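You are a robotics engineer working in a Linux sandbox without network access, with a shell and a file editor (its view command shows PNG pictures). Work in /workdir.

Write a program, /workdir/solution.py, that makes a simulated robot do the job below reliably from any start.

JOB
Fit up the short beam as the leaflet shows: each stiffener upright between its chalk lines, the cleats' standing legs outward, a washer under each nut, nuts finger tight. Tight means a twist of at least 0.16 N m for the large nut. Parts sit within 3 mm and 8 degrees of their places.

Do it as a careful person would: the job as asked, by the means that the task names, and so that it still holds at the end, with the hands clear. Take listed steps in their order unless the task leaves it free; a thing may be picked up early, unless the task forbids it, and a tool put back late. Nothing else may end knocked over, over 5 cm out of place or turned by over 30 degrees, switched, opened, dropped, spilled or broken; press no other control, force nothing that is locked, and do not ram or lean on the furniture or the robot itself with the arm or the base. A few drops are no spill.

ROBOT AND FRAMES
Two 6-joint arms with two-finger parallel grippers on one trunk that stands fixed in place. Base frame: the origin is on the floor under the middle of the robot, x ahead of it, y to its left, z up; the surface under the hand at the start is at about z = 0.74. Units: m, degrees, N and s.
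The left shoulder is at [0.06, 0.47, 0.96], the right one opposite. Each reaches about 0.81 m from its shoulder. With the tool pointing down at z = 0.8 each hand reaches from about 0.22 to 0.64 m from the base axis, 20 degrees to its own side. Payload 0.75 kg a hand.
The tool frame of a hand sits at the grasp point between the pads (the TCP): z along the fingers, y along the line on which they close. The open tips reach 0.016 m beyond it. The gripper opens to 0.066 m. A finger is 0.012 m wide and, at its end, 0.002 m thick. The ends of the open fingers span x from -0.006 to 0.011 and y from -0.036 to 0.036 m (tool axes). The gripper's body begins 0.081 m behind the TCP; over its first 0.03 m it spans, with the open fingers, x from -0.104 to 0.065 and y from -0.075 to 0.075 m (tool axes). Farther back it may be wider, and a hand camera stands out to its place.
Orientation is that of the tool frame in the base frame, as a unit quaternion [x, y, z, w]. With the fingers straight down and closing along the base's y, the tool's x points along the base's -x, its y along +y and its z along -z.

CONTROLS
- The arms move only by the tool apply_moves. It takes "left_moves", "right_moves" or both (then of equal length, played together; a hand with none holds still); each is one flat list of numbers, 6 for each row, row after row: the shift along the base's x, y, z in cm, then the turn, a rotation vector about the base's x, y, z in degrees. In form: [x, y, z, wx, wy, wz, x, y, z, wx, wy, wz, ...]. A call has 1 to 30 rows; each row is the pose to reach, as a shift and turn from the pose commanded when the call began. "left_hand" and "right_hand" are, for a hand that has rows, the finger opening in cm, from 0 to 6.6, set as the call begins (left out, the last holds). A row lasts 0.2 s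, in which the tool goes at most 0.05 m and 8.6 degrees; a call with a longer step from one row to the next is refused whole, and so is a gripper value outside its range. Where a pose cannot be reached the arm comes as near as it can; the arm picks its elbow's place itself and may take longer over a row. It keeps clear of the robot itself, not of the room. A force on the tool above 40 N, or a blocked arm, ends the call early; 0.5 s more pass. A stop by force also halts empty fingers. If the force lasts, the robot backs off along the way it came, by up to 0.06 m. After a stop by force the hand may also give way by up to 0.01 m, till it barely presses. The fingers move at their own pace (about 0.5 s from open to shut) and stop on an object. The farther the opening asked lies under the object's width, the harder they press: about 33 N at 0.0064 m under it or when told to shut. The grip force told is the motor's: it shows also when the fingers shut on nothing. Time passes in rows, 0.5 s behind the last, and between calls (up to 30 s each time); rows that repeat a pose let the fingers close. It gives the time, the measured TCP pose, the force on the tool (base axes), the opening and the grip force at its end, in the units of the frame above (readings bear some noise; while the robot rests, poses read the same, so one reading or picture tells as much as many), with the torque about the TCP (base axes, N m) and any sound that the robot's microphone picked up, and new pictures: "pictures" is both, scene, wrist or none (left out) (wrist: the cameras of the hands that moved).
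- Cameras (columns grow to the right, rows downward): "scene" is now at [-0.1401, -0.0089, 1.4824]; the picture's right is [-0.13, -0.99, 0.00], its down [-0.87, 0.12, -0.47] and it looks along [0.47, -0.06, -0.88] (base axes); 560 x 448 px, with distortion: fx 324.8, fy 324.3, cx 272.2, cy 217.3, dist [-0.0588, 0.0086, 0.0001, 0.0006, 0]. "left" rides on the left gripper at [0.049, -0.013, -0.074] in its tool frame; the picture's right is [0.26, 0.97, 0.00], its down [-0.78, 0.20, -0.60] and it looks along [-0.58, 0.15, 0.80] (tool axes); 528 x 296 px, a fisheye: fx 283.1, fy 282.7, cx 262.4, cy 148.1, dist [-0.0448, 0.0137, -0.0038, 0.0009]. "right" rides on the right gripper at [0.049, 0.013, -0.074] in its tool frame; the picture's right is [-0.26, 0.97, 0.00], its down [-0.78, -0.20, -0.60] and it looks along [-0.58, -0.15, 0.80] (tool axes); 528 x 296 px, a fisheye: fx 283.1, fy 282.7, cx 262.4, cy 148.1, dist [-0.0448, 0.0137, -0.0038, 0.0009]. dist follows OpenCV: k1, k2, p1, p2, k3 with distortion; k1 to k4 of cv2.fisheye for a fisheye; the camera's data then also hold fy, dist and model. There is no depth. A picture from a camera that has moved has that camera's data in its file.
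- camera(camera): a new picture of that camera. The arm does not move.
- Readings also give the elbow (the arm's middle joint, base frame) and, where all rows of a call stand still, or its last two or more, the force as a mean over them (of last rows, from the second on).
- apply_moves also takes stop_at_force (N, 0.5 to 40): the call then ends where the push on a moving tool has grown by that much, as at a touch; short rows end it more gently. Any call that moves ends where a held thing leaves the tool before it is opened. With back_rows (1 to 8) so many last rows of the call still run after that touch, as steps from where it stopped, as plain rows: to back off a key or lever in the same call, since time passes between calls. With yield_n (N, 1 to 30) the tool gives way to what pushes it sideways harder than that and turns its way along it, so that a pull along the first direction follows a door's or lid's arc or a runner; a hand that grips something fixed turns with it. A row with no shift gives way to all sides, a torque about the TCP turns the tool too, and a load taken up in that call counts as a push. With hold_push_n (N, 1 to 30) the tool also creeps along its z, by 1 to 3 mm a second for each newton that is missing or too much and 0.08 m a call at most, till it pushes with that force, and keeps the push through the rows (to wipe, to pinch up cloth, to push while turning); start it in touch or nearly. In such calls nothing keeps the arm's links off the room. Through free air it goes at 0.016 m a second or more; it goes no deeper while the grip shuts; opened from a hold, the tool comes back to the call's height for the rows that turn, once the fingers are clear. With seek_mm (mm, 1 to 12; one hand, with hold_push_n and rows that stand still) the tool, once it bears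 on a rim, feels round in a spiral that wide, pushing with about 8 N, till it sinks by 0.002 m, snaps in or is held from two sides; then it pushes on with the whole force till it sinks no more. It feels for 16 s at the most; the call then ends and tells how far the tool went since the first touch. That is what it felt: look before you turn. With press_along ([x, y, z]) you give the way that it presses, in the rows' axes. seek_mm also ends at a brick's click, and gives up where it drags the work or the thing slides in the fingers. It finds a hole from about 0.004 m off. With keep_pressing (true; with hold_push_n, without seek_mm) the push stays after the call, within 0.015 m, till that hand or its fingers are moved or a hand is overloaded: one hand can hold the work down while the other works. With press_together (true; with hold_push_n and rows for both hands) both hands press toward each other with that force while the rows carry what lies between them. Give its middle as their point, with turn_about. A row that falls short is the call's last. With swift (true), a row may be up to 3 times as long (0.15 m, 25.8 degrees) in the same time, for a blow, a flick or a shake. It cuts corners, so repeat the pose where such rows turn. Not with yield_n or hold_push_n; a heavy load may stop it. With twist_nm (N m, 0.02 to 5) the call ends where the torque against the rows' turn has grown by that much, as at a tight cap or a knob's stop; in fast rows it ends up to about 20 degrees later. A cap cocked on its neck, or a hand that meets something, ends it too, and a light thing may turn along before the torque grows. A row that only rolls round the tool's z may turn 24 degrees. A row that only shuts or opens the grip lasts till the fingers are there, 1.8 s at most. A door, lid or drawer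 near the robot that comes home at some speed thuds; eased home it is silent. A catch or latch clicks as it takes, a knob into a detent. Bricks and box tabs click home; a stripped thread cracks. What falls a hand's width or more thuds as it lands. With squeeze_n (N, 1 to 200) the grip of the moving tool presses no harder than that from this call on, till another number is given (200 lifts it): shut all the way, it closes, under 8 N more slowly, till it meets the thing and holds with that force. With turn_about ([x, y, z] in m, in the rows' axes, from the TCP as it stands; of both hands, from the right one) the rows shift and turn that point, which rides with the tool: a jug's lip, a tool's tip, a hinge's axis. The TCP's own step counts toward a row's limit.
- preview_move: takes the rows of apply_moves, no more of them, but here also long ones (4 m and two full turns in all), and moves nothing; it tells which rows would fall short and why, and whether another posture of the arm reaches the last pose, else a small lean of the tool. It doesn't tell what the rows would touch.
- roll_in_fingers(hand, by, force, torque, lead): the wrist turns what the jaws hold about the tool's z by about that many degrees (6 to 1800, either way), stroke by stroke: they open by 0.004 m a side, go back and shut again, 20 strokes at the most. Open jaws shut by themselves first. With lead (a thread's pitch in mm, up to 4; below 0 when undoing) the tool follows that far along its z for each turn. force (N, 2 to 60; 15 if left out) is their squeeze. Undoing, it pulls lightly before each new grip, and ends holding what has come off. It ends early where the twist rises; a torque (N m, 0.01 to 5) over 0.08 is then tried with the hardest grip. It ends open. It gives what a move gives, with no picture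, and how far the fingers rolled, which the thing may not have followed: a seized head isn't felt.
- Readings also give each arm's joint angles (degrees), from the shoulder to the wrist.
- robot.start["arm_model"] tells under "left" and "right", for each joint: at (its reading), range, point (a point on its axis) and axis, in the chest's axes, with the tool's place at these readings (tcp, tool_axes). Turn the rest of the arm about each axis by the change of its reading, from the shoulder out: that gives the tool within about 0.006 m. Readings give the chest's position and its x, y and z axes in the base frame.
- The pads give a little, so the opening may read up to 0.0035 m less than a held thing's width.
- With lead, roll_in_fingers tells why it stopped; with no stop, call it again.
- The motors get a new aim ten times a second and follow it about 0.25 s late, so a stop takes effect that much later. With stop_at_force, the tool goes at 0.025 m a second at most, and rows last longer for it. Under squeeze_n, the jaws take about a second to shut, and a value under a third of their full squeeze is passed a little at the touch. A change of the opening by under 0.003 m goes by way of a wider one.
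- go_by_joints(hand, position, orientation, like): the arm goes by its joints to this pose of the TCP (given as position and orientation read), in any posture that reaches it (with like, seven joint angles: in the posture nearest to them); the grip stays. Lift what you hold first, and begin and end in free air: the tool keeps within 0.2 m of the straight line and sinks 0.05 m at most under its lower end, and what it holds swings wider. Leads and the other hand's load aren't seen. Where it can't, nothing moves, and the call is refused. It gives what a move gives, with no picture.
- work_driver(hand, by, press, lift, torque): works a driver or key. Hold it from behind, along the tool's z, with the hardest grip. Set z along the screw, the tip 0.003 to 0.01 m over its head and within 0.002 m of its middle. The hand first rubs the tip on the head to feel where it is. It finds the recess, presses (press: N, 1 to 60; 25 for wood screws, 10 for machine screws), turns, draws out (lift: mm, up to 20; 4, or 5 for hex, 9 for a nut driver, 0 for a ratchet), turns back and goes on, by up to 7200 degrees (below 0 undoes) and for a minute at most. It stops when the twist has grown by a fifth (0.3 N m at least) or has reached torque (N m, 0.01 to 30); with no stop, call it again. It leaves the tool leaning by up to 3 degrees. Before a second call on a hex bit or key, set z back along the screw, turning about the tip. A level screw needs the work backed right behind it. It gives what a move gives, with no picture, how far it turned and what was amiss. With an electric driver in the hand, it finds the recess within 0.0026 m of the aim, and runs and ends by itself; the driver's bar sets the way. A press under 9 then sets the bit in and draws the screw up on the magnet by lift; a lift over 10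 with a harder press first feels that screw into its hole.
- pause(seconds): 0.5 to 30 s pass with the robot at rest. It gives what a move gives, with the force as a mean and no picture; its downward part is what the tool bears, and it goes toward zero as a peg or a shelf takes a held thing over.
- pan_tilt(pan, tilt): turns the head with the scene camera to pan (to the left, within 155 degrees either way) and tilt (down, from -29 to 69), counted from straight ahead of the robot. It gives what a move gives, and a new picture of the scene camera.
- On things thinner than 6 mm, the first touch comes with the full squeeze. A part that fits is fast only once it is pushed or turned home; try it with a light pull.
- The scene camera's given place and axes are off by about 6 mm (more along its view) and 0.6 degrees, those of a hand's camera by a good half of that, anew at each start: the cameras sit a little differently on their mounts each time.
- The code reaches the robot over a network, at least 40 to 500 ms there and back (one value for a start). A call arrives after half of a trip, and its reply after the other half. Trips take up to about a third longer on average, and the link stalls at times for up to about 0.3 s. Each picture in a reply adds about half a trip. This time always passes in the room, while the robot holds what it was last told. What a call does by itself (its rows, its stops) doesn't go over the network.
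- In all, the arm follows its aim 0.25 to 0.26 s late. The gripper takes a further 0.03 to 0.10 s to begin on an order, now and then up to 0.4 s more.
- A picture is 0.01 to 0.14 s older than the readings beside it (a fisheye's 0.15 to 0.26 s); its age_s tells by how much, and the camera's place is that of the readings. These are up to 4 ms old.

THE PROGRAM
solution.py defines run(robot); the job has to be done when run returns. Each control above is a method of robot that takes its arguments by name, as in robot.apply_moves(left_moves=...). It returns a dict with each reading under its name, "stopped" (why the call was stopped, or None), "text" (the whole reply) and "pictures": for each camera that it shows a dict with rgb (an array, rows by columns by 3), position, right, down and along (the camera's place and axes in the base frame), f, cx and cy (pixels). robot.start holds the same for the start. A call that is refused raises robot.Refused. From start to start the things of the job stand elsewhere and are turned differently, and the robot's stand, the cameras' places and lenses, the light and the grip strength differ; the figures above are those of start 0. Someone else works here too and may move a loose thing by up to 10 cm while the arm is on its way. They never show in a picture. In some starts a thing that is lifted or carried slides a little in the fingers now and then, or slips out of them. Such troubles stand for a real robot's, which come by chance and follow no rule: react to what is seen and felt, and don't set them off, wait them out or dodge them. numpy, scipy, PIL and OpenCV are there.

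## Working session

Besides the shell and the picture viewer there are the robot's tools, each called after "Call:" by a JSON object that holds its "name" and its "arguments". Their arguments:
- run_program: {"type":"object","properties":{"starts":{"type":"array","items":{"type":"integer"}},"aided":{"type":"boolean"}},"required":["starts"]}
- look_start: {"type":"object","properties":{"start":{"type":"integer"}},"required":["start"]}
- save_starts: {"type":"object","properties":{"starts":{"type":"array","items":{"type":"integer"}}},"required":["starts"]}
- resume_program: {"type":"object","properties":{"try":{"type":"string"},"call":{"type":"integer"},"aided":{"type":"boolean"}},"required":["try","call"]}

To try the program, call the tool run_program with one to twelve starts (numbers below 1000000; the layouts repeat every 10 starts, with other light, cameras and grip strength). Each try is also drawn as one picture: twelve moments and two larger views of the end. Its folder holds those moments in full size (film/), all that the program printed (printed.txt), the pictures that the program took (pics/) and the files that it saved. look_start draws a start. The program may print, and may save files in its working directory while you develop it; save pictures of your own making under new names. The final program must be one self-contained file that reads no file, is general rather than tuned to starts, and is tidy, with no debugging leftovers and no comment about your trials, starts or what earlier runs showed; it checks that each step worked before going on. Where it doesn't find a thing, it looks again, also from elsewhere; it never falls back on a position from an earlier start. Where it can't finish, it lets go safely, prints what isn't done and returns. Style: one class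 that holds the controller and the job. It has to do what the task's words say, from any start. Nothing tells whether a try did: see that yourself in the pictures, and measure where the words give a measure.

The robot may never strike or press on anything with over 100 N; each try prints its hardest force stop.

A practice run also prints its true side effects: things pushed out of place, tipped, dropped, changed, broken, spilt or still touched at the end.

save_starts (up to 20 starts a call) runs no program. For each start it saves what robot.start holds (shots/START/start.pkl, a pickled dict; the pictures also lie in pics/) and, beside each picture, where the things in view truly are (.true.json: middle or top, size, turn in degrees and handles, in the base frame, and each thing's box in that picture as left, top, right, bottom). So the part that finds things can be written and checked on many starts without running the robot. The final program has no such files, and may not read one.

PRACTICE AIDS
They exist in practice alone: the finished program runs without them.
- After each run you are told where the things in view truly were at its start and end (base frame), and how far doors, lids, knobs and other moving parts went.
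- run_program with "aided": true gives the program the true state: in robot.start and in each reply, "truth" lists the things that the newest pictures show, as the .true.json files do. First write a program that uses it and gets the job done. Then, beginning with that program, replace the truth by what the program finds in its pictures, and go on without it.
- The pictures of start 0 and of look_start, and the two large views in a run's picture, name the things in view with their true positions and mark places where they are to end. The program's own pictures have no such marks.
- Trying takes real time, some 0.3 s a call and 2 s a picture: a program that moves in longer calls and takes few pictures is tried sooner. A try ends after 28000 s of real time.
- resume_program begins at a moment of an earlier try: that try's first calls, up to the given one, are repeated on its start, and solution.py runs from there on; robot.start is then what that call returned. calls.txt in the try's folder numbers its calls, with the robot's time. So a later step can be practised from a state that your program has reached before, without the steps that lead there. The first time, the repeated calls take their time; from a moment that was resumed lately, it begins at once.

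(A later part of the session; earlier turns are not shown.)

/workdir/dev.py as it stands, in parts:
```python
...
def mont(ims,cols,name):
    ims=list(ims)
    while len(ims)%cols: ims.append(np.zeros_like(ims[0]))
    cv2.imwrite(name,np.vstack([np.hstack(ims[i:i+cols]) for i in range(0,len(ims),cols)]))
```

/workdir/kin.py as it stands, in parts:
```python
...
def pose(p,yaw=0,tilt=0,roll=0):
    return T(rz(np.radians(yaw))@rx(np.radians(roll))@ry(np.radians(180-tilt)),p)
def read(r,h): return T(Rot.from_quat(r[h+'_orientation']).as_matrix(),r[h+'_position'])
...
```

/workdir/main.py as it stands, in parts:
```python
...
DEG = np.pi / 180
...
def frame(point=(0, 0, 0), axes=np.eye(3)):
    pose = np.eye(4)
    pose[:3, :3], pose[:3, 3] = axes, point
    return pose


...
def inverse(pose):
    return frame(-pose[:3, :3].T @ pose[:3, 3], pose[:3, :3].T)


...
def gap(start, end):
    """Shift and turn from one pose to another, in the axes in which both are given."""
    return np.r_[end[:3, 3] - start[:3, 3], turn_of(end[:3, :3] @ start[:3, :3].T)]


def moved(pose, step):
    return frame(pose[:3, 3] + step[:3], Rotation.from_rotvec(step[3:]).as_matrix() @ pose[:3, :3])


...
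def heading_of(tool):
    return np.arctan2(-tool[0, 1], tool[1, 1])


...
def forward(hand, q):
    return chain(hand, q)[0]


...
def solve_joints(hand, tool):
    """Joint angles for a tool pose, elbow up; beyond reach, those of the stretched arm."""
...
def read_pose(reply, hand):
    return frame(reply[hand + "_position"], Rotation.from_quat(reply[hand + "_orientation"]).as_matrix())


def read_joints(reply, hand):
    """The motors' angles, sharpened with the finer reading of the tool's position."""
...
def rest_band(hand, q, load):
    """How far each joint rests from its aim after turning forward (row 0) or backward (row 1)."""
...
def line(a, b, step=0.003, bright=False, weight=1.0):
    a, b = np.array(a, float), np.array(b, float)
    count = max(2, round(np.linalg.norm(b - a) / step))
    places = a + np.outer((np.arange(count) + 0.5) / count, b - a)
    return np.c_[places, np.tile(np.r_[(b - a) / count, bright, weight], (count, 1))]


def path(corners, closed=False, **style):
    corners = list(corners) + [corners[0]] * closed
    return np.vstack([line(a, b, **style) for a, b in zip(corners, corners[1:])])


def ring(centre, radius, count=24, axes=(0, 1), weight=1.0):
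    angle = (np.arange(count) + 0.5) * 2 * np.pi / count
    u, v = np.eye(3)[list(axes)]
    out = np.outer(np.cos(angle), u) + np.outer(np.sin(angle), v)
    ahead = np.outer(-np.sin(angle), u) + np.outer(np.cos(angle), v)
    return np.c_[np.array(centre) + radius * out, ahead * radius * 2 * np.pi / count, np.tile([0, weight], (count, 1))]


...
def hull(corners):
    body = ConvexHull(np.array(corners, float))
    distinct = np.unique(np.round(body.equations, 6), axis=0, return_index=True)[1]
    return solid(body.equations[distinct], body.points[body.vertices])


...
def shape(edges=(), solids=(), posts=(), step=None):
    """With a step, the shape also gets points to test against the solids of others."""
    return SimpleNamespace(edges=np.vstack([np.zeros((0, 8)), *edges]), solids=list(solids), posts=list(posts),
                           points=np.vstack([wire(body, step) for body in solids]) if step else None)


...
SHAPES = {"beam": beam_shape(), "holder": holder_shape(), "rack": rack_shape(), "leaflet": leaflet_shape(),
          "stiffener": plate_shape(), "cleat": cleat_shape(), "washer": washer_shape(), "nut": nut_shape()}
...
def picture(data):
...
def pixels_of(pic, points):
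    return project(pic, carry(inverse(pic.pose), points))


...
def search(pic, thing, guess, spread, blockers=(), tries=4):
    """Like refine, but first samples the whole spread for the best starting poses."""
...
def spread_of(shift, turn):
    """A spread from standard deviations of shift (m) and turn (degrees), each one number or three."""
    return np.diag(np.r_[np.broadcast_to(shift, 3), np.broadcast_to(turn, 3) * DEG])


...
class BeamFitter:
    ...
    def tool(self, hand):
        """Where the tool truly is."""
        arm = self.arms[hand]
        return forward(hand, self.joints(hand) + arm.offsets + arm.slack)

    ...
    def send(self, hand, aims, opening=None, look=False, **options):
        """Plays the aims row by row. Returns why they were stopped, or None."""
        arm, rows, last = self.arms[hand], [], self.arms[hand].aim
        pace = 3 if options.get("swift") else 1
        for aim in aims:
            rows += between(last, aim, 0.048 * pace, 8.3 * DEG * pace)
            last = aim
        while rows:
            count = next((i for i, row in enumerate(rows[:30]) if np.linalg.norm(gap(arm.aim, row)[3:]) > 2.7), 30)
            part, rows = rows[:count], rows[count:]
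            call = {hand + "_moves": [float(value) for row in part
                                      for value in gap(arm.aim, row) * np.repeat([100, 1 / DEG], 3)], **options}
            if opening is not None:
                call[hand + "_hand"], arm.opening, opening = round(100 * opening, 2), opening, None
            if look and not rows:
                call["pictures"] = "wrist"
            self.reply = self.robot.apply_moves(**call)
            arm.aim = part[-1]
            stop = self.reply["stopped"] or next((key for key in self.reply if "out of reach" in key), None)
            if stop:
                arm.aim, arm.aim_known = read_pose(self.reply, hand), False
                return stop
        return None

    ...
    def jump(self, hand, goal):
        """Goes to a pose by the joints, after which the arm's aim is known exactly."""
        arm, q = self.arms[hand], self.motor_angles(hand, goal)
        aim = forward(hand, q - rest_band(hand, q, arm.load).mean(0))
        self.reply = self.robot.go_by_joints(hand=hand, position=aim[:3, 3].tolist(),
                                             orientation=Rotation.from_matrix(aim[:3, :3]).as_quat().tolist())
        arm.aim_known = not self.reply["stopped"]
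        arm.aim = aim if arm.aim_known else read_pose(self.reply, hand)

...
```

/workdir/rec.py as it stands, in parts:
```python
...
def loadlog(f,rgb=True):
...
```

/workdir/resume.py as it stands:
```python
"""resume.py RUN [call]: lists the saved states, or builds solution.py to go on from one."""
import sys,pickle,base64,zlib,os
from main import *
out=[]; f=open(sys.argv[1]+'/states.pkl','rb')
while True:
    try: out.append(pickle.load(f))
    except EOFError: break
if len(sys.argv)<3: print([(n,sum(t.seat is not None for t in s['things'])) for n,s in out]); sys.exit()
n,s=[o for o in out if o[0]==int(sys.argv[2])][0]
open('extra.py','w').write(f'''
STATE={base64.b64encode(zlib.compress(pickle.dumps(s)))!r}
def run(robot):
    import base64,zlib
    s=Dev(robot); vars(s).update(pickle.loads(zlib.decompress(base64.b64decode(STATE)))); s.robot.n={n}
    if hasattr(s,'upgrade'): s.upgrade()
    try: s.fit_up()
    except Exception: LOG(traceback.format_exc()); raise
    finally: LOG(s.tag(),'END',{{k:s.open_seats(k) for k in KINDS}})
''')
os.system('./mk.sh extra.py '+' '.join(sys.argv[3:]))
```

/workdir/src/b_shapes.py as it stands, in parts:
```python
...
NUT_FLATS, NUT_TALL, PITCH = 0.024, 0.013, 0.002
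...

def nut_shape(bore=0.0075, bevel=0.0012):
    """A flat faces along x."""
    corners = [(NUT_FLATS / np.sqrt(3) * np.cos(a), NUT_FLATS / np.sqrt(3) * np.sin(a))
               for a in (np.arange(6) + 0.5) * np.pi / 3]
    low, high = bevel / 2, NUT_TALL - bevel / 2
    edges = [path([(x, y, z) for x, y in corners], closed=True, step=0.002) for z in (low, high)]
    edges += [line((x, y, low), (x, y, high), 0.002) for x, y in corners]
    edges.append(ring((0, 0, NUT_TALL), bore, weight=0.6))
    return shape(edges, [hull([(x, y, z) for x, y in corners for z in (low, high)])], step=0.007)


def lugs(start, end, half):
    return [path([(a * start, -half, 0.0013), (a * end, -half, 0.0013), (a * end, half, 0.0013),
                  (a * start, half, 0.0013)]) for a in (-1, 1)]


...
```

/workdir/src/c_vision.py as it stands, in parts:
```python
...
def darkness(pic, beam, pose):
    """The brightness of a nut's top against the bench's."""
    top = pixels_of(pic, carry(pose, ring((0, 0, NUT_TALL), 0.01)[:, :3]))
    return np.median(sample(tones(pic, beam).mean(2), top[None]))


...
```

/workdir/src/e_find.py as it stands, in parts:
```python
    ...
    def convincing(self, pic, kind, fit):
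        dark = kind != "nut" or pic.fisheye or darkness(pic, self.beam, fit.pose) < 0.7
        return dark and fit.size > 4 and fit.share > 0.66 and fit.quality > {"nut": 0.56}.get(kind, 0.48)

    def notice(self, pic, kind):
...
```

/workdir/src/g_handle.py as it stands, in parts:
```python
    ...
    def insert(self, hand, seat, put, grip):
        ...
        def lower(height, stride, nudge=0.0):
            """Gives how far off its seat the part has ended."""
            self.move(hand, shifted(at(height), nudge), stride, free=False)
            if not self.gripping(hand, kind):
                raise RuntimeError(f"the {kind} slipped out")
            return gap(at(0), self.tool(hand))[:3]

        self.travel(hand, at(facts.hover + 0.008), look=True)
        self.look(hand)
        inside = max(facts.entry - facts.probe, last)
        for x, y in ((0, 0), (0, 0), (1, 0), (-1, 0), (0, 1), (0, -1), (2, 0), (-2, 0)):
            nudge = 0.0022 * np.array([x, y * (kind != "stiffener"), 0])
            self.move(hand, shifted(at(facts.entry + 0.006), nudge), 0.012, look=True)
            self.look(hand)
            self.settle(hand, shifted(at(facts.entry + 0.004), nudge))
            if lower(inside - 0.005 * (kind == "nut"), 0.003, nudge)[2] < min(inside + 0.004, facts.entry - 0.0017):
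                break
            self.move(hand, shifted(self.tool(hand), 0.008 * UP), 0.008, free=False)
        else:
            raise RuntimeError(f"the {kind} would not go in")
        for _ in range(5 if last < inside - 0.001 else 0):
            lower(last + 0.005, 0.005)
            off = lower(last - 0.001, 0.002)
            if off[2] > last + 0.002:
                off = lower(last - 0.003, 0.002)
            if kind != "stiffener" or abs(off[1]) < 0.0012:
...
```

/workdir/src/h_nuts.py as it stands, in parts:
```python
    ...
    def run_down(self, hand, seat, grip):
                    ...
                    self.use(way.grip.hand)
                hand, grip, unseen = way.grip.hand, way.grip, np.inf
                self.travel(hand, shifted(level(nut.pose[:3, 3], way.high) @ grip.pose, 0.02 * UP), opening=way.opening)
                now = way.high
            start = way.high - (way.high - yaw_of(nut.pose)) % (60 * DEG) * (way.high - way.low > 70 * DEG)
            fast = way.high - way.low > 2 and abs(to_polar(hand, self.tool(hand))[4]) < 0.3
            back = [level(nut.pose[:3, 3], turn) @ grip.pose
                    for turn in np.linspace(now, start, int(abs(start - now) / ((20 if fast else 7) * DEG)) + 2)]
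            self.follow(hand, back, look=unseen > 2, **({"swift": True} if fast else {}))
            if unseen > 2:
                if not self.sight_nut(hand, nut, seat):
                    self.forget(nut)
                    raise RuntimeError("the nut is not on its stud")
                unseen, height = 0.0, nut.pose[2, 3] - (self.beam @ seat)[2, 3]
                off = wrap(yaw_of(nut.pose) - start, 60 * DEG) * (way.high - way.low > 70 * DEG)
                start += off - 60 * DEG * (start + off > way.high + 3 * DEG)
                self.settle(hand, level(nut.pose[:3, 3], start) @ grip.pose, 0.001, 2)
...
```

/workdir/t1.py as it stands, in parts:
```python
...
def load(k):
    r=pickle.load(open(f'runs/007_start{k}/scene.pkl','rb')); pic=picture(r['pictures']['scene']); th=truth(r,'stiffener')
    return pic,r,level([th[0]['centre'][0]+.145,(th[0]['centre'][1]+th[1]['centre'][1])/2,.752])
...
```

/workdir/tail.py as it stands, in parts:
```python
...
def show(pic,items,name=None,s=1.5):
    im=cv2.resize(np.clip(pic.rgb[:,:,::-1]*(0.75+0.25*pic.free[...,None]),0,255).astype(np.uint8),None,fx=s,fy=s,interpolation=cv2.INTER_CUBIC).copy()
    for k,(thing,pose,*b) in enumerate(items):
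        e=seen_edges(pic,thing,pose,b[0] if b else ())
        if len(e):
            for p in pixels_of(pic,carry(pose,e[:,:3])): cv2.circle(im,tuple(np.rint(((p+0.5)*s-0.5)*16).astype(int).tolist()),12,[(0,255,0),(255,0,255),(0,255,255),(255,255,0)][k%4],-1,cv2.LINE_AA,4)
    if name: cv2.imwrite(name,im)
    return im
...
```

View /workdir/v/a.png

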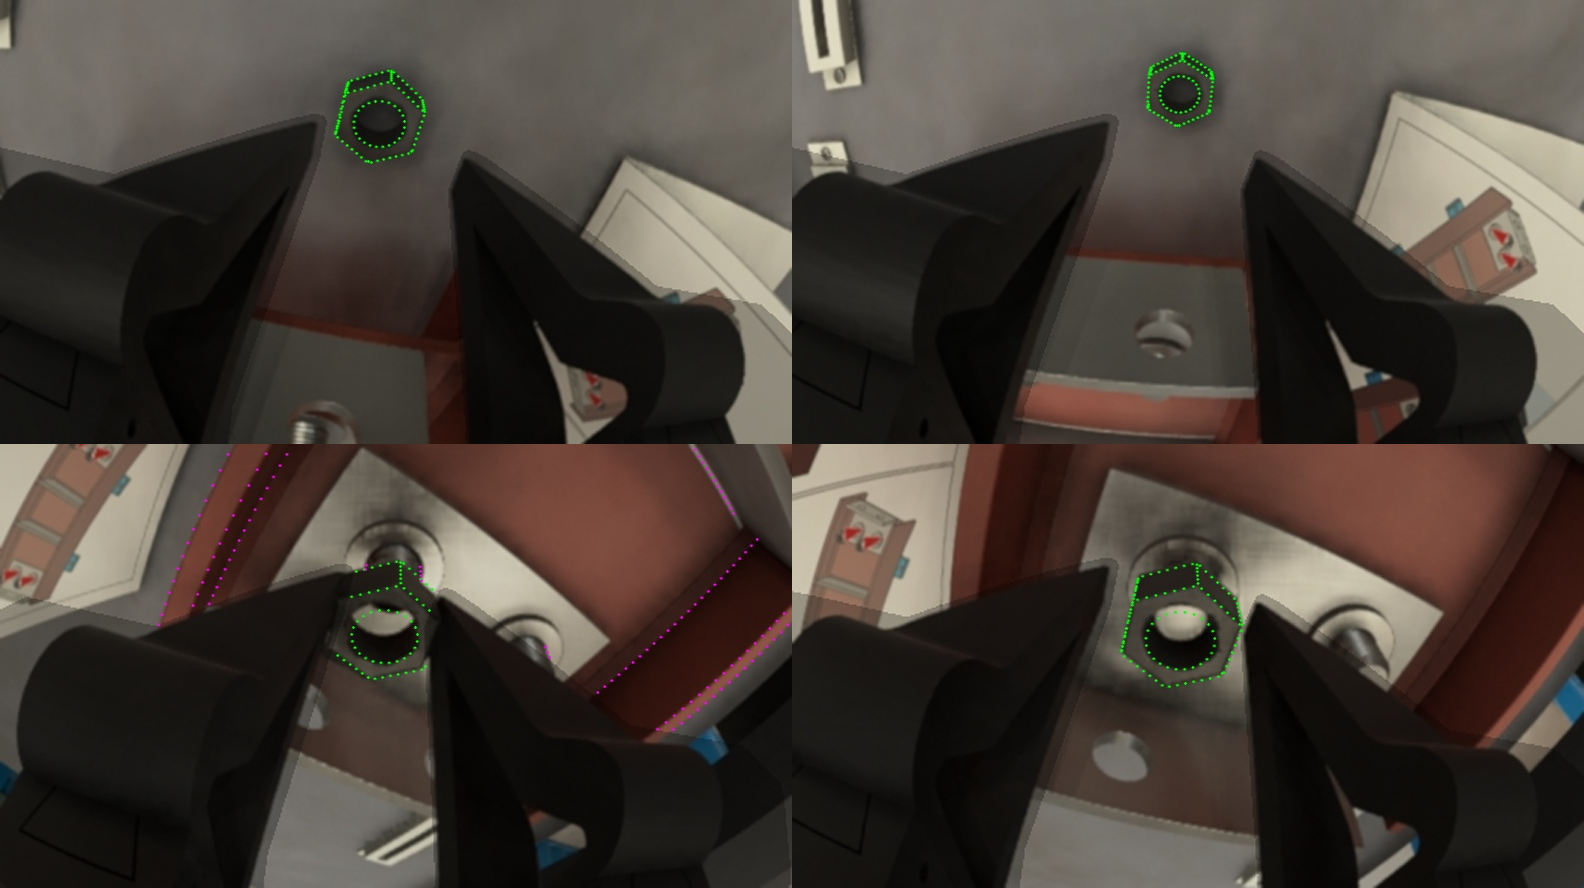

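```bash
cd /workdir && cat > lk.py <<'E'
import pickle
from main import *
from rec import loadlog
from tail import show
E
cat > lk.py <<'E'
import pickle
from main import *
from rec import loadlog
from dev import show,mont
np.set_printoptions(precision=1,suppress=True,linewidth=220)
def looks(run,off=0,what=None):
    L=loadlog(run+'/log.pkl'); f=open(run+'/looks.pkl','rb'); out=[]
    while True:
        try: d=SimpleNamespace(**pickle.load(f))
        except EOFError: return out
        if what and d.what not in what: continue
        r=L[d.n-off][2]
        if not r['pictures']: continue
        d.cam,raw=list(r['pictures'].items())[0]; d.pic=picture(raw); d.pic.pose=d.pose; d.reply=r
        d.pic.free=np.unpackbits(d.free)[:d.pic.free.size].reshape(d.pic.free.shape); out.append(d)
E
cat > t8.py <<'E'
from lk import *
def nut(flats,tall,bore,bevel):
    corners = [(flats / np.sqrt(3) * np.cos(a), flats / np.sqrt(3) * np.sin(a)) for a in (np.arange(6) + 0.5) * np.pi / 3]
    low, high = bevel / 2, tall - bevel / 2
    edges = [path([(x, y, z) for x, y in corners], closed=True, step=0.002) for z in (low, high)]
    edges += [line((x, y, low), (x, y, high), 0.002) for x, y in corners]
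    edges.append(ring((0, 0, tall), bore, weight=0.6))
    return shape(edges, [hull([(x, y, z) for x, y in corners for z in (low, high)])], step=0.007)
D=looks('runs/010_start33',168,('see','held','nut'))
ims=[]
for d in D:
    if d.n not in (170,171,176,187,214,231,257): continue
    t=[t for t in d.reply['truth'] if 'nut' in t['name']]
    g=d.tool@d.hold if d.what=='held' else d.guess
    t=min(t,key=lambda t:np.linalg.norm(np.array(t['centre'][:2])-g[:2,3]))
    true=np.r_[np.array(t['centre'][:2])-(0.445,-0.05),t['foot_top_z'][0]-0.752]
    s=f"{d.n} {d.what}"
    for p in [(0.024,0.013,0.0075,0.0012),(0.024,0.013,0.008,0.0),(0.0243,0.013,0.008,0.0),(0.024,0.013,0.008,0.0012)]:
        fit=search(d.pic,nut(*p),g,spread_of(0.003,(0.3,0.3,3)))
        s+=f" | {((inverse(d.beam)@fit.pose)[:3,3]-true)*1000} {fit.quality:.2f}"
    print(s)
    c=pixels_of(d.pic,fit.pose[None,:3,3])[0]; S=6
    pic=SimpleNamespace(**{**vars(d.pic),'rgb':255*(d.pic.rgb/255)**0.6,'free':d.pic.free})
    fit=search(d.pic,SHAPES['nut'],g,spread_of(0.003,(0.3,0.3,3)))
    im=show(pic,[(SHAPES['nut'],fit.pose)],s=S); x,y=(c*S).astype(int); im=cv2.copyMakeBorder(im,300,300,300,300,0); ims.append(im[y+100:y+580,x+80:x+520])
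mont([ims[i] for i in (1,2,6)],3,'v/a.png')
E
python3 t8.py
```

```text
170 see | [-1.7  1.4  2.2] 0.79 | [-1.   0.6  0.5] 0.83 | [-0.4 -0.  -0.7] 0.83 | [-1.7  1.3  2. ] 0.82
171 see | [-2.1  1.2  1.7] 0.79 | [-1.2  0.4  0.1] 0.85 | [-0.6 -0.3 -0.9] 0.85 | [-2.   1.2  1.6] 0.82
176 held | [-0.1 -1.7  2.4] 0.70 | [0.1 0.2 0.7] 0.63 | [0.2 0.9 0.1] 0.64 | [-0.1 -1.4  2.1] 0.71
187 held | [-0.1 -2.1  2.7] 0.63 | [-0.2 -0.2  1.2] 0.57 | [-0.   0.5  0.7] 0.58 | [-0.1 -1.8  2.5] 0.65
214 see | [0.3 1.7 1.3] 0.78 | [ 0.4 -0.2 -0.4] 0.87 | [ 0.5 -1.2 -1.2] 0.87 | [0.3 1.6 1.2] 0.82
231 held | [ 1.1 -1.1  3. ] 0.55 | [ 0.3 -0.2  0.8] 0.52 | [0.3 0.1 0.6] 0.53 | [ 0.3 -0.6  1.4] 0.52
257 nut | [0.2 0.1 0.6] 0.62 | [0.2 0.1 0.1] 0.71 | [ 0.   0.6 -0.8] 0.69 | [ 0.3 -0.2  0.6] 0.63
```

View /workdir/v/a.png

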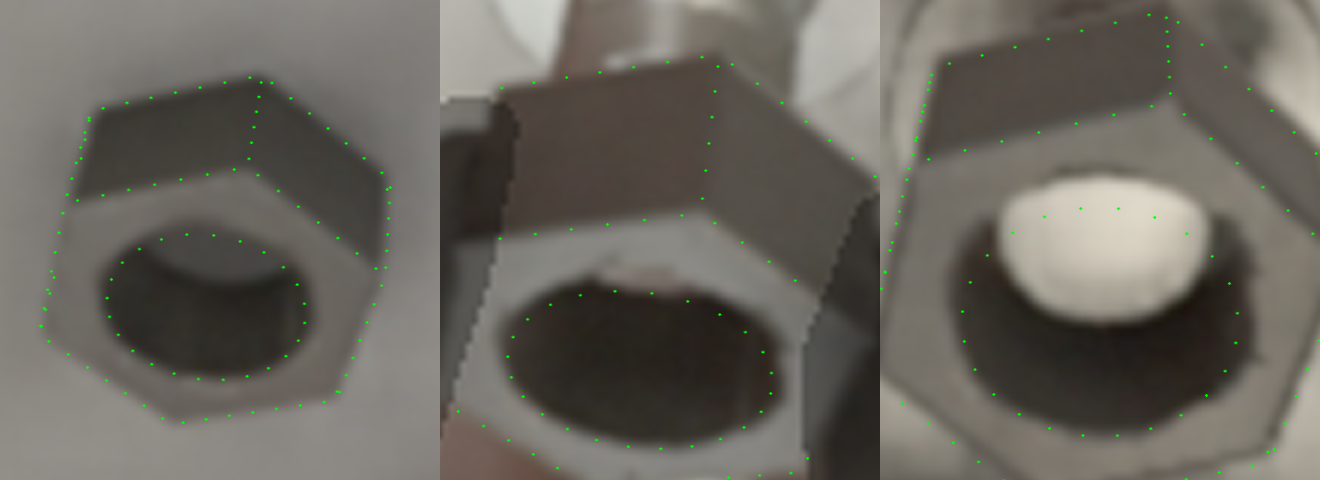

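```bash
cd /workdir && cat > ed.py <<'E'
def sub(f,a,b):
    f=f if '/' in f or f=='tail.py' else 'src/'+f
    s=open(f).read(); assert s.count(a)==1,(f,s.count(a),a); open(f,'w').write(s.replace(a,b))
def cut(f,a,b,new):
    s=open('src/'+f).read(); i=s.index(a); j=s.index(b,i) if b else len(s); open('src/'+f,'w').write(s[:i]+new+s[j:])
E
python3 - <<'E'
from ed import *
cut('b_shapes.py','def nut_shape','def lugs','''def nut_shape(bore=0.008):
    """A flat faces along x."""
    corners = [(NUT_FLATS / np.sqrt(3) * np.cos(a), NUT_FLATS / np.sqrt(3) * np.sin(a))
               for a in (np.arange(6) + 0.5) * np.pi / 3]
    edges = [path([(x, y, z) for x, y in corners], closed=True, step=0.002) for z in (0, NUT_TALL)]
    edges += [line((x, y, 0), (x, y, NUT_TALL), 0.002) for x, y in corners]
    edges.append(ring((0, 0, NUT_TALL), bore, weight=0.6))
    return shape(edges, [hull([(x, y, z) for x, y in corners for z in (0, NUT_TALL)])], step=0.007)


''')
sub('e_find.py','''        dark = kind != "nut" or pic.fisheye or darkness(pic, self.beam, fit.pose) < 0.7
        return dark and fit.size > 4 and fit.share > 0.66 and fit.quality > {"nut": 0.56}.get(kind, 0.48)
''','''        if kind == "nut" and not pic.fisheye and (fit.quality < 0.56 or darkness(pic, self.beam, fit.pose) > 0.7):
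            return False
        return fit.size > 4 and fit.share > 0.66 and fit.quality > 0.48
''')
sub('g_handle.py','''            if lower(inside - 0.005 * (kind == "nut"), 0.003, nudge)[2] < min(inside + 0.004, facts.entry - 0.0017):
                break
''','''            off = lower(inside - 0.004 * (kind == "nut"), 0.003, nudge)
            if off[2] - inside + (np.linalg.norm(off[:2]) + 0.001) * (kind == "nut") < 0.004:
                break
''')
sub('h_nuts.py','look=unseen > 2,','look=bool(unseen > 2),')
E
python3 resume.py runs/009_start33 168; cat > sl.sh <<'E'
#!/bin/bash
# short log: sl.sh run [grep pattern]
sed 's/beam s[0-9.]* q[0-9.]* n[0-9]*//; s/contact move err/cm/; s/  */ /g' runs/$1*/dev.txt | cut -c1-190 | grep -E "${2:-.}"
E
chmod +x sl.sh
```

```text
(no output)
```

Call:
{"name": "resume_program", "arguments": {"try": "009_start33", "call": 168, "aided": true}}

```text
start 33: the program ran to its end; ended at 1086 s after 253 calls; force stops 1, the hardest at 46 N; side effects: none; picture: runs/011_start33/film.png
truly, at the start (base frame, m): stiffener plate middle [0.3, 0.295, 0.762], turned -90.0 degrees; end cleat middle [0.449, 0.306, 0.765], turned -14.0 degrees; stiffener plate middle [0.3, -0.395, 0.762], turned -90.0 degrees; end cleat middle [0.408, -0.35, 0.765], turned -76.0 degrees; thick washer middle [0.27, 0.136, 0.758], turned -90.0 degrees; thick washer middle [0.27, 0.082, 0.758], turned -90.0 degrees; thick washer middle [0.27, 0.028, 0.758], turned -90.0 degrees; thick washer middle [0.27, -0.026, 0.758], turned -90.0 degrees; large nut middle [0.308, -0.089, 0.746], turned -19.0 degrees; large nut middle [0.267, -0.15, 0.746], turned -5.0 degrees; large nut middle [0.352, -0.259, 0.746], turned 3.0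 degrees; large nut middle [0.266, -0.24, 0.746], turned 26.0 degrees; beam leaflet middle [0.665, -0.001, 0.873], turned -89.0 degrees
truly, at the end (base frame, m): stiffener plate middle [0.444, -0.004, 0.814], turned 0.0 degrees; end cleat middle [0.446, 0.113, 0.82], turned 90.0 degrees; stiffener plate middle [0.444, -0.096, 0.814], turned 0.0 degrees; end cleat middle [0.446, -0.213, 0.82], turned -89.0 degrees; thick washer middle [0.418, 0.1, 0.803], turned -21.0 degrees; thick washer middle [0.473, 0.1, 0.803], turned -23.0 degrees; thick washer middle [0.418, -0.2, 0.803], turned -161.0 degrees; thick washer middle [0.473, -0.201, 0.803], turned -161.0 degrees; large nut middle [0.473, 0.1, 0.812], turned 89.0 degrees; large nut middle [0.448, 0.099, 0.813], turned 113.0 degrees; large nut middle [0.473, -0.2, 0.812], turned 83.0 degrees; large nut middle [0.266, -0.24, 0.746], turned 26.0 degrees
Trouble: the fingers missed the nut
Trouble: the left arm's move ended early: stopped in row 6 (left hand): the held thing left the tool; the commanded pose is now the measured one
Trouble: the nut is not on its stud
Trouble: the fingers missed the nut
```

```bash
cd /workdir && ./sl.sh 011 | grep -v ' see True s\| held ' | cut -c1-150
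```

```text
168/439s PLAN nut [-137.9 -38.4 -12. ] y-21 -> 0 seat left c0.3 t20 h-51>71 0s
174/459s grasp w 0.0232 22.1 off [ 1. -0.4 0.1]
179/473s cm [-0.2 -0.1 3.6] F [2.4, -2.9, 13.5] [ 27.9 149.9 65. ] y-19
181/483s stroke z11.9 237>237 w 0.0232 F [-12.1, 8.0, 5.6] M 0.03 
183/485s strokes left t0 -205..120 op0.036
190/512s stroke z11.1 278>277 w 0.0232 F [-7.7, 6.3, 12.1] M 0.07 see True d[ 0.4 -0.1 0.4] -1 .816 y-136 t0
199/530s stroke z9.3 301>300 fast w 0.0234 F [-5.8, 4.3, 3.0] M 0.04 see True d[-0.1 -0.1 -0.3] 0 .815 y-54 t0
208/549s stroke z7.6 300>300 fast w 0.0231 F [-7.5, 6.2, 0.1] M 0.06 see True d[ 0.1 -0.1 -0. ] 0 .813 y6 t0
217/568s stroke z5.9 300>300 fast w 0.0232 F [-3.2, -0.2, 3.6] M 0.02 see True d[ 0.1 0.1 -0.1] -0 .811 y66 t0
226/587s stroke z4.3 300>300 fast w 0.0231 F [-6.0, 4.7, 13.5] M 0.03 see True d[ 0. -0. 0.] -0 .81 y126 t0
234/610s stroke z2.6 300>299 w 0.0234 F [-8.0, 6.9, 1.3] M 0.02 see True d[ 0. 0.1 -0. ] -0 .808 y-175 t0
 !242 stopped in row 17 (left hand): the torque grew by the amount asked; the commanded pose is now the measured one
242/632s stroke z0.9 301>263 STOP w 0.0231 F [-2.2, -1.2, 1.8] M 0.01 see True d[-0.2 0.2 -0.1] -0 .806 y-114 t0
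249/645s FAULT RuntimeError: the fingers missed the nut
251/647s PLAN nut [ 28. 150.1 53.8] y-92 -> 0 seat left c0.7 t10 h-2>109 0s
258/661s grasp w 0.0233 22.0 off [-0.8 -0.5 0.1]
265/674s survey le[659 -4] ra[270 58] ho[300 292] ho[ 295 -396] nu[ 263 -150] nu[ 261 -240] nu[ 348 -260]
266/681s notice nut 1
266/681s PLAN nut [-178.3 -99.5 -12. ] y9 -> 0 seat right c1.6 t33 h99>67 0s
267/687s PLAN nut [-178.5 -99.1 -12. ] y-4 -> 0 seat left c0.8 t25 h-94>63 0s
274/708s grasp w 0.0233 22.1 off [-0.1 0.4 -0.1]
280/725s cm [1.2 0.2 4.8] F [-2.4, 0.7, 4.4] [ 29.2 150.1 66.2] y-27
282/734s stroke z11.9 220>220 w 0.0233 F [-10.1, 6.6, 6.9] M 0.01 see True d[ 0.1 -0.1 0.8] -15 .805 y89 t0
284/737s strokes left t0 -205..120 op0.036
291/764s stroke z12.2 287>287 w 0.0235 F [-9.3, 6.5, 11.2] M 0.06 see True d[ 0.2 -0.4 1.5] -1 z0.818 y-66 t0
300/788s stroke z11.7 300>300 w 0.0232 F [-5.3, 3.8, 8.6] M 0.06 see True d[-0.3 0.2 1.1] 0 z0.818 y6 t0
308/810s stroke z11.0 301>301 w 0.0231 F [-12.3, 9.8, 10.1] M 0.09 see True d[0. 0.2 0.9] 0 z0.818 y66 t0
316/833s stroke z9.9 301>301 w 0.023 F [-9.2, 7.1, 12.2] M 0.05 see True d[0.3 0.2 0.6] 1 z0.818 y125 t0
 !324 stopped in row 20 (left hand): the force on the tool passed its limit at 46 N (the readings are from after the
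324/852s stroke z10.0 301>118 w 0.0265 F [-2.5, 1.0, 0.9] M 0.03 see True d[0.2 0. 1.8] 1 z0.818 y-175 t0
327/857s FAULT RuntimeError: the nut is not on its stud
327/857s PLAN nut [ -92.9 -209.1 -12. ] y-1 -> 2 drag right c2.0 t0 h29>29 2s
335/880s grasp w 0.0236 21.7 off [ 1.6 -0. 0.3]
336/882s cm [0.8 2.7 0.2] F [3.9, 3.4, -0.3] [ -93.4 -237.1 -11.1] y-58
339/887s PLAN nut [ -93.4 -237.1 -11.1] y-58 -> 2 seat right c0.1 t0 h92>-175 1s
346/904s grasp w 0.0231 21.9 off [-0.1 -0.5 -0.2]
353/921s cm [0.4 0. 3.4] F [-2.4, -2.2, 9.2] [ 28.4 -150. 64.8] y96
356/933s stroke z11.9 315>314 w 0.0233 F [-7.4, -5.0, 10.3] M 0.0 see False d[ 0. -0. 0.] -0 .805 y89 t0
358/936s strokes right t0 -130..195 op0.036
365/958s stroke z9.6 301>300 fast w 0.0229 F [-1.5, -2.4, 2.2] M 0.0 see True d[-0.3 0.3 -0.6] 0 0.816 y141 t0
373/974s stroke z8.0 300>300 fast w 0.023 F [-0.7, -0.5, 1.0] M -0.02 see True d[-0. -0.1 0. ] -0 0.814 y-159 t0
381/991s stroke z6.4 300>300 fast w 0.0232 F [-2.7, -0.1, 2.4] M 0.02 see True d[0.1 0. 0.1] -0 0.812 y-99 t0
388/1006s stroke z4.6 300>300 fast w 0.0234 F [-1.8, -1.7, -3.0] M 0.04 see True d[ 0. 0.1 -0.1] 0 0.811 y-39 t0
396/1028s stroke z3.0 300>301 w 0.0231 F [-5.2, -3.1, 2.0] M 0.0 see True d[-0.1 -0.1 0.1] -0 0.809 y21 t0
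404/1050s stroke z1.4 300>300 w 0.0231 F [-0.6, -1.6, 2.3] M 0.04 see True d[-0. -0. 0.] 0 0.807 y80 t0
 !412 stopped in row 16 (right hand): the torque grew by the amount asked; the commanded pose is now the measured on
412/1068s stroke z-0.1 316>94 STOP w 0.0233 F [-0.9, -2.6, 0.1] M 0.0 see True d[-0. -0.1 0.1] 16 0.806 y157 t0
416/1074s FAULT RuntimeError: the fingers missed the nut
421/1086s END {'stiffener': [], 'cleat': [], 'washer': [], 'nut': [0, 1, 2, 3]}
```

```bash
cd /workdir && cat > t9.py <<'E'
import sys
from main import *
from rec import loadlog
np.set_printoptions(precision=1,suppress=True,linewidth=220)
L=loadlog(sys.argv[1]+'/log.pkl',False); off=int(sys.argv[2])
for a,b in zip(sys.argv[3::2],sys.argv[4::2]):
  for n in range(int(a),int(b)+1):
    name,kw,r=L[n-off]; h='left' if 'left_moves' in kw or kw.get('hand')=='left' else 'right'; p=read_pose(r,h)
    t=[(t['centre'],t['yaw']) for t in r.get('truth',[]) if 'nut' in t['name'] and np.linalg.norm(np.array(t['centre'])-p[:3,3])<0.04]
    print(n,name[:5],len(kw.get(h+'_moves',[]))//6,{k:v for k,v in kw.items() if 'moves' not in k and k!='pictures'},f"t{r['time_s']:.0f}",p[:3,3]*1000,f"h{heading_of(p)/DEG:.0f}",'w',r[h+'_grip_width'],r[h+'_finger_force'],'Mz',r[h+'_moment'][2],t,(r['stopped'] or '')[20:60])
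E
python3 t9.py runs/011_start33 168 240 251 410 416
```

```text
240 apply 1 {'left_hand': 0.0} t621 [472.7 101.3 826.6] h98 w 0.0231 22.3 Mz 0.03 [([0.473, 0.1, 0.813], -113.0)] 
241 apply 23 {'twist_nm': 0.3} t627 [473.  101.3 825.5] h-55 w 0.0231 22.3 Mz 0.28 [([0.473, 0.1, 0.812], 95.0)] 
242 apply 21 {'twist_nm': 0.3} t632 [457.9  97.5 825.2] h-164 w 0.0204 21.8 Mz 0.01 [([0.473, 0.1, 0.812], 89.0)] eft hand): the torque grew by the amount
243 apply 1 {} t634 [457.6  97.1 825.5] h-164 w 0.0203 22.3 Mz 0.09 [([0.473, 0.1, 0.812], 89.0)] 
244 apply 1 {'left_hand': 3.6} t635 [459.6  94.4 828.6] h-164 w 0.0359 0.0 Mz 0.01 [([0.473, 0.1, 0.812], 89.0)] 
245 apply 10 {'swift': True} t638 [479.2  99.5 834.6] h-17 w 0.0359 0.1 Mz -0.03 [([0.473, 0.1, 0.812], 89.0)] 
246 apply 7 {'swift': True} t640 [484.6 103.5 835.2] h75 w 0.0359 0.1 Mz -0.08 [([0.473, 0.1, 0.812], 89.0)] 
247 apply 3 {} t642 [479.7  97.6 837.6] h61 w 0.0359 0.1 Mz -0.01 [([0.473, 0.1, 0.812], 89.0)] 
248 apply 2 {} t644 [479.5  96.4 839.5] h61 w 0.0359 0.1 Mz 0.0 [([0.473, 0.1, 0.812], 89.0)] 
249 apply 1 {'left_hand': 0.0} t645 [479.6  96.5 841. ] h61 w 0.0 17.4 Mz 0.01 [([0.473, 0.1, 0.812], 89.0)] 
250 apply 1 {} t646 [486.   90.5 864.8] h61 w 0.0 17.3 Mz -0.02 [] 
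251 apply 1 {'left_hand': 1.2} t647 [486.5  90.5 865.2] h61 w 0.0121 0.1 Mz -0.01 [] 
410 apply 2 {} t1062 [ 473.7 -195.9  824.6] h-174 w 0.0361 0.0 Mz 0.03 [([0.473, -0.2, 0.812], 157.0)] 
411 apply 1 {'right_hand': 0.0} t1063 [ 473.5 -195.9  824.7] h-174 w 0.0233 22.0 Mz -0.03 [([0.473, -0.2, 0.812], 157.0)] 
412 apply 22 {'twist_nm': 0.3} t1068 [ 472.6 -203.   823.6] h92 w 0.0236 21.8 Mz 0.0 [([0.473, -0.2, 0.812], 83.0)] ight hand): the torque grew by the amoun
413 apply 1 {} t1070 [ 472.9 -203.1  823.8] h93 w 0.0233 21.6 Mz 0.01 [([0.473, -0.2, 0.812], 83.0)] 
414 apply 1 {'right_hand': 3.6} t1071 [ 474.4 -201.9  828.7] h93 w 0.0364 0.1 Mz -0.03 [([0.473, -0.2, 0.812], 83.0)] 
415 apply 6 {'swift': True} t1073 [ 476.4 -192.9  835.5] h153 w 0.0367 1.1 Mz -0.01 [([0.473, -0.2, 0.812], 83.0)] 
416 apply 1 {'right_hand': 0.0} t1074 [ 475.2 -197.7  835.7] h153 w 0.0127 21.9 Mz 0.05 [([0.473, -0.2, 0.812], 83.0)] 
```

```bash
cd /workdir && cat > t10.py <<'E'
import sys,re
from main import *
from rec import loadlog
np.set_printoptions(precision=1,suppress=True,linewidth=220,sign=' ')
L=loadlog(sys.argv[1]+'/log.pkl',False); off=int(sys.argv[2])
aim={}
first=None
for n,(name,kw,r) in enumerate(L,off):
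    if name=='go_by_joints':
        h=kw['hand']; aim[h]=frame(kw['position'],Rotation.from_quat(kw['orientation']).as_matrix()); first=None
    if name=='apply_moves':
        h='left' if 'left_moves' in kw else 'right'
        if h not in aim:
            q=read_joints(L[n-off-1][2],h); aim[h]=forward(h,q-rest_band(h,q,0).mean(0))
        rows=np.array(kw[h+'_moves']).reshape(-1,6)/np.repeat([100,1/DEG],3)
        q=read_joints(L[n-off-1][2],h)
        for row in rows:
            qa=solve_joints(h,moved(aim[h],row)); lo,hi=rest_band(h,q,0); q=np.clip(q,qa+lo,qa+hi)
        qm=read_joints(r,h); e=gap(forward(h,q),forward(h,qm))
        if first is not None and n<first+8: print('  ',n,h[0],len(rows),(qm-q)/DEG,e[:3]*1000,e[3:]/DEG,'w',r[h+'_grip_width'])
        aim[h]=moved(aim[h],rows[-1])
        if r['stopped']:
            first=n; aim[h]=read_pose(r,h); print(n,r['stopped']); print('  band',rest_band(h,qm,0)/DEG,'mid',gap(aim[h],forward(h,qm-rest_band(h,qm,0).mean(0)))[:3]*1000,'low',gap(aim[h],forward(h,qm-rest_band(h,qm,0)[0]))[:3]*1000)
E
python3 t10.py runs/011_start33 168
```

```text
242 stopped in row 17 (left hand): the torque grew by the amount asked; the commanded pose is now the measured one
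  band [[-0.2  0.4 -0.1 -0.2 -0.2 -0.2]
 [ 0.2  3.1  0.9  0.2  0.2  0.2]] mid [ 4.4 -3.9 18.9] low [ 1.4  2.   3.7]
   243 l 1 [-0.1 -0.  -0.   0.   0.  -0.4] [-0.3 -0.4  0.3] [ 0.  -0.   0.3] w 0.0203
   244 l 1 [-0.2 -0.  -0.6  0.2 -0.1 -0.4] [ 2.  -2.7  3.1] [-0.3 -0.7  0.2] w 0.0359
   245 l 10 [-0.2  2.  -5.6  1.5  5.5 -0.3] [ 4.2 -0.3  8.6] [ 2.3  0.5 -0.5] w 0.0359
   246 l 7 [ 1.3  0.  -5.7 -1.4  5.2  1.1] [12.5 -0.6 28.7] [-1.4  0.5  0.3] w 0.0359
   247 l 3 [ 0.5  1.5 -6.  -1.2  5.5  0.4] [ 5.1 -3.9 16.3] [-0.3  1.6  0.1] w 0.0359
   248 l 2 [ 0.5  1.4 -6.2 -1.4  5.7  0.5] [ 5.1 -4.7 17.7] [-0.5  1.6  0. ] w 0.0359
   249 l 1 [ 0.5  1.3 -6.4 -1.3  6.   0.5] [ 5.2 -4.7 19.6] [-0.5  1.6 -0. ] w 0.0
259 stopped in row 6 (left hand): the held thing left the tool; the commanded pose is now the measured one
  band [[-0.2  0.4 -0.1 -0.2 -0.2 -0.2]
 [ 0.2  3.   0.9  0.2  0.2  0.2]] mid [ 3.  -2.8 18.6] low [ 1.1  2.3  3.1]
   260 l 1 [ 0.   0.   0.  -0.1  0.   0. ] [-0.2 -0.  -0.1] [-0.   0.1  0. ] w 0.0
   261 l 1 [-0.  -0.  -0.1 -0.   0.  -0. ] [ 0.1 -0.4  0.8] [-0.1 -0.1 -0. ] w 0.0119
   262 l 1 [-0.  -0.  -0.1  0.   0.1  0. ] [ 0.1 -0.1  0.5] [-0. -0.  0.] w 0.0119Traceback (most recent call last):
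  File "/workdir/t10.py", line 16, in <module>
    q=read_joints(L[n-off-1][2],h)
  File "/workdir/main.py", line 175, in read_joints
    angles, side = np.radians(reply[hand + "_joint angles"]), SIDE[hand]
                              ~~~~~^^^^^^^^^^^^^^^^^^^^^^^^
KeyError: 'right_joint angles'
```

```bash
cd /workdir && sed -i "s/q=read_joints(L\[n-off-1\]\[2\],h)$/q=read_joints([x[2] for x in L[:n-off] if h+'_joint angles' in x[2]][-1],h)/; s/first=n; aim\[h\]=read_pose(r,h);/first=n; aim[h]=forward(h,qm-rest_band(h,qm,0).mean(0));/; /print('  band'/s/; print('  band'.*//" t10.py && python3 t10.py runs/011_start33 168 | cut -c1-150; python3 - <<'E'
from rec import loadlog
L=loadlog('/workdir/runs/011_start33/log.pkl',False)
for n,k,r in L:
    if n=='camera': print(list(r.keys())); print(r['text'][:300]); break
E
```

```text
242 stopped in row 17 (left hand): the torque grew by the amount asked; the commanded pose is now the measured one
   243 l 1 [-0.1  0.1  0.2  0.   0.  -0.4] [-1.3  0.5 -2.2] [ 0.3  0.3  0.3] w 0.0203
   244 l 1 [-0.2  0.1 -0.4  0.2 -0.1 -0.4] [ 1.1 -1.9  0.9] [-0.1 -0.4  0.2] w 0.0359
   245 l 10 [ 0.2 -0.1  1.  -0.2 -1.5  0.5] [ 1.2  0.4 -4.8] [-0.5 -0.3 -0.2] w 0.0359
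   246 l 7 [ 0.6 -0.4  0.7  0.5 -0.9  0.1] [ 6.   5.2  0.6] [-0.1 -0.8  0.4] w 0.0359
   247 l 3 [-0.  -0.1  0.7  0.  -1.3 -0.3] [ 1.1 -1.1 -2.7] [-0.4 -0.6  0.4] w 0.0359
   248 l 2 [-0.  -0.   0.3 -0.2 -1.   0. ] [ 0.9 -2.1 -1.6] [-0.6 -0.4  0.1] w 0.0359
   249 l 1 [ 0.  -0.1  0.2  0.  -0.8 -0. ] [ 1.7 -1.2 -0.3] [-0.4 -0.5  0.1] w 0.0
259 stopped in row 6 (left hand): the held thing left the tool; the commanded pose is now the measured one
   260 l 1 [ 0.   0.   0.2 -0.1  0.   0. ] [-0.9  0.7 -1.4] [ 0.1  0.2  0. ] w 0.0
   261 l 1 [-0.  -0.   0.1 -0.   0.  -0. ] [-0.6  0.3 -0.6] [ 0.1  0.1 -0. ] w 0.0119
   262 l 1 [-0.  -0.   0.1  0.   0.1  0. ] [-0.6  0.5 -0.6] [ 0.1  0.1  0. ] w 0.0119
324 stopped in row 20 (left hand): the force on the tool passed its limit at 46 N (the readings are from after the stop); the commanded pose is now th
   325 l 1 [-0.   0.2 -0.   0.   0.  -0.2] [-0.4  0.3 -1.8] [ 0.2  0.2  0.2] w 0.0231
   326 l 1 [-0.   0.1 -0.1  0.1 -0.3 -0. ] [ 0.6 -0.9 -1.1] [-0.1 -0.2 -0. ] w 0.0362
   327 l 10 [-0.   0.2  0.6 -0.4 -1.1  0. ] [-0.1 -1.6 -4.5] [-0.5 -0.1  0. ] w 0.0362
   328 l 3 [ 0.  -0.1  1.  -0.2 -1.3  0.1] [ 0.6 -1.4 -4.1] [-0.5 -0.2 -0.1] w 0.0362
412 stopped in row 16 (right hand): the torque grew by the amount asked; the commanded pose is now the measured one
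   413 r 1 [-0.1  0.6 -0.   0.1 -0.  -0.5] [-0.9 -0.9 -5.1] [-0.2  0.5  0.3] w 0.0233
   414 r 1 [ 0.  -0.   0.1 -0.  -0.2 -0.3] [ 0.3  0.4 -0.2] [ 0.1 -0.2  0.3] w 0.0364
   415 r 6 [-0.1 -0.   0.  -0.2 -0.1 -0.4] [ 0.8 -0.8  0.1] [-0.1 -0.2  0.4] w 0.0367
   416 r 1 [-0.3 -0.   0.  -0.4  1.  -0.1] [-0.7 -5.1  0. ] [-0.8  0.6 -0. ] w 0.0127
   417 r 1 [ 0.3 -0.1  0.2 -0.1 -0.4 -0.1] [-0.7  1.9 -0.4] [ 0.  -0.3  0.4] w 0.0
417 stopped in row 1 (right hand): the held thing left the tool; the commanded pose is now the measured one
   418 r 1 [-0.  -0.   0.1 -0.3 -0.1  0.7] [ 0.6 -1.  -0. ] [-0.2 -0.2 -0.6] w 0.0247
   419 r 3 [-0.  -0.1  0.8 -0.1 -0.6  0.3] [-1.2 -1.3 -2.9] [-0.1  0.  -0.3] w 0.0247
['stopped', 'text', 'taken', 'truth', 'pictures']
taken
```

```bash
cd /workdir && cat > solution.py <<'E'
import numpy as np
from scipy.spatial.transform import Rotation
def run(robot):
    def say(tag,r):
        R=Rotation.from_quat(r['left_orientation']).as_matrix(); p=np.array(r['left_position'])
        t=[t['yaw'] for t in r.get('truth',[]) if 'nut' in t['name'] and np.linalg.norm(np.array(t['centre'])-p)<0.04]
        print(tag,f"h{np.degrees(np.arctan2(-R[0,1],R[1,1])):.1f}",np.round(p[:2]*1000-(472.7,101.3),1),'w',r['left_grip_width'],'M',r['left_moment'][2],t,'STOP' if r['stopped'] else '',*[l for l in r['text'].split('\n') if 'sound' in l or 'heard' in l])
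    def turn(a,step,**k):
        n=int(np.ceil(abs(a)/step)); return robot.apply_moves(left_moves=[v for i in range(n) for v in (0,0,0,0,0,a*(i+1)/n)],**k)
    say('pre',turn(-130,8))
    for i in range(16):
        r=turn(-2,2); say(i,r)
        if r['left_moment'][2]>0.33: break
    for i in range(4): say('back',turn(3,3))
    for i in range(4): say('undo',turn(4,4))
    say('undo',turn(40,8))
    say('twist.15',turn(-90,4,twist_nm=0.15))
    say('again',turn(-20,2,twist_nm=0.15))
    say('undo',turn(60,8))
    say('twist.1 fast',turn(-90,7,twist_nm=0.1))
    say('undo',turn(60,8))
    say('twist.2',turn(-90,3,twist_nm=0.2))
    say('again',turn(-20,2,twist_nm=0.2))
E
```

```text
(no output)
```

Call:
{"name": "resume_program", "arguments": {"try": "011_start33", "call": 240, "aided": true}}

```text
start 33: the program ran to its end; ended at 675 s after 31 calls; force stops 0; side effects: trim nut1 is still touched; picture: runs/012_start33/film.png
truly, at the start (base frame, m): stiffener plate middle [0.3, 0.295, 0.762], turned -90.0 degrees; end cleat middle [0.449, 0.306, 0.765], turned -14.0 degrees; stiffener plate middle [0.3, -0.395, 0.762], turned -90.0 degrees; end cleat middle [0.408, -0.35, 0.765], turned -76.0 degrees; thick washer middle [0.27, 0.136, 0.758], turned -90.0 degrees; thick washer middle [0.27, 0.082, 0.758], turned -90.0 degrees; thick washer middle [0.27, 0.028, 0.758], turned -90.0 degrees; thick washer middle [0.27, -0.026, 0.758], turned -90.0 degrees; large nut middle [0.308, -0.089, 0.746], turned -19.0 degrees; large nut middle [0.267, -0.15, 0.746], turned -5.0 degrees; large nut middle [0.352, -0.259, 0.746], turned 3.0 degrees; large nut middle [0.266, -0.24, 0.746], turned 26.0 degrees; beam leaflet middle [0.665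, -0.001, 0.873], turned -89.0 degrees
truly, at the end (base frame, m): stiffener plate middle [0.444, -0.004, 0.814], turned 0.0 degrees; end cleat middle [0.446, 0.113, 0.82], turned 90.0 degrees; stiffener plate middle [0.444, -0.096, 0.814], turned 0.0 degrees; end cleat middle [0.446, -0.213, 0.82], turned -89.0 degrees; thick washer middle [0.418, 0.1, 0.803], turned -21.0 degrees; thick washer middle [0.473, 0.1, 0.803], turned -23.0 degrees; thick washer middle [0.418, -0.2, 0.803], turned -161.0 degrees; thick washer middle [0.473, -0.201, 0.803], turned -160.0 degrees; large nut middle [0.473, 0.1, 0.812], turned 94.0 degrees; large nut middle [0.267, -0.15, 0.746], turned -5.0 degrees; large nut middle [0.352, -0.259, 0.746], turned 3.0 degrees; large nut middle [0.266, -0.24, 0.746], turned 26.0 degrees; beam leaflet middle [0.665, -0.001, 0.873], turned -89.0 degrees
pre h-31.0 [ 0.2 -1.3] w 0.023 M 0.06 [117.0] 
0 h-33.2 [ 0.2 -1.3] w 0.023 M 0.05 [115.0] 
1 h-35.2 [ 0.2 -1.3] w 0.023 M 0.0 [113.0] 
2 h-37.2 [ 0.2 -1.3] w 0.023 M 0.06 [111.0] 
3 h-38.9 [ 0.1 -1.3] w 0.023 M 0.03 [109.0] 
4 h-41.3 [ 0.2 -1.4] w 0.023 M 0.03 [107.0] 
5 h-42.9 [ 0.2 -1.4] w 0.023 M 0.06 [105.0] 
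6 h-45.1 [ 0.  -1.4] w 0.023 M 0.12 [103.0] 
7 h-46.9 [ 0.3 -1.4] w 0.023 M 0.1 [101.0] 
8 h-48.8 [ 0.  -1.4] w 0.023 M 0.16 [100.0] 
9 h-50.7 [ 0.2 -1.4] w 0.023 M 0.23 [98.0] 
10 h-52.6 [ 0.2 -1.4] w 0.023 M 0.18 [96.0] 
11 h-54.2 [-0.2 -1.3] w 0.0232 M 0.24 [95.0] 
12 h-56.0 [ 0.1 -1.4] w 0.0232 M 0.26 [94.0] 
13 h-58.0 [-0.3 -1.3] w 0.0233 M 0.34 [93.0] 
back h-57.4 [-0.2 -1.3] w 0.0232 M -0.11 [93.0] 
back h-54.6 [ 0.  -1.2] w 0.0232 M -0.22 [93.0] 
back h-51.8 [ 0. -1.] w 0.0232 M -0.2 [95.0] 
back h-48.8 [ 0.2 -1. ] w 0.0232 M -0.13 [97.0] 
undo h-44.3 [ 0.  -0.9] w 0.0232 M -0.06 [102.0] 
undo h-40.3 [ 0.2 -1. ] w 0.0232 M -0.09 [106.0] 
undo h-36.0 [ 0. -1.] w 0.0232 M -0.05 [111.0] 
undo h-32.3 [ 0.3 -1. ] w 0.0232 M -0.04 [115.0] 
undo h7.6 [ 0.3 -1. ] w 0.0232 M -0.06 [156.0] 
twist.15 h-51.0 [-0.1 -1. ] w 0.0233 M -0.15 [98.0] STOP
again h-52.5 [ 0.  -0.9] w 0.0233 M -0.13 [96.0] STOP
undo h7.9 [ 0.2 -0.8] w 0.0233 M -0.03 [156.0] 
twist.1 fast h-49.0 [-0.2 -0.7] w 0.0233 M -0.15 [99.0] STOP
undo h11.3 [ 0.  -0.7] w 0.0233 M -0.08 [159.0] 
twist.2 h-53.8 [-0.2 -0.4] w 0.0233 M -0.12 [95.0] STOP
again h-55.2 [-0.3 -0.3] w 0.0231 M -0.08 [94.0] STOP
```

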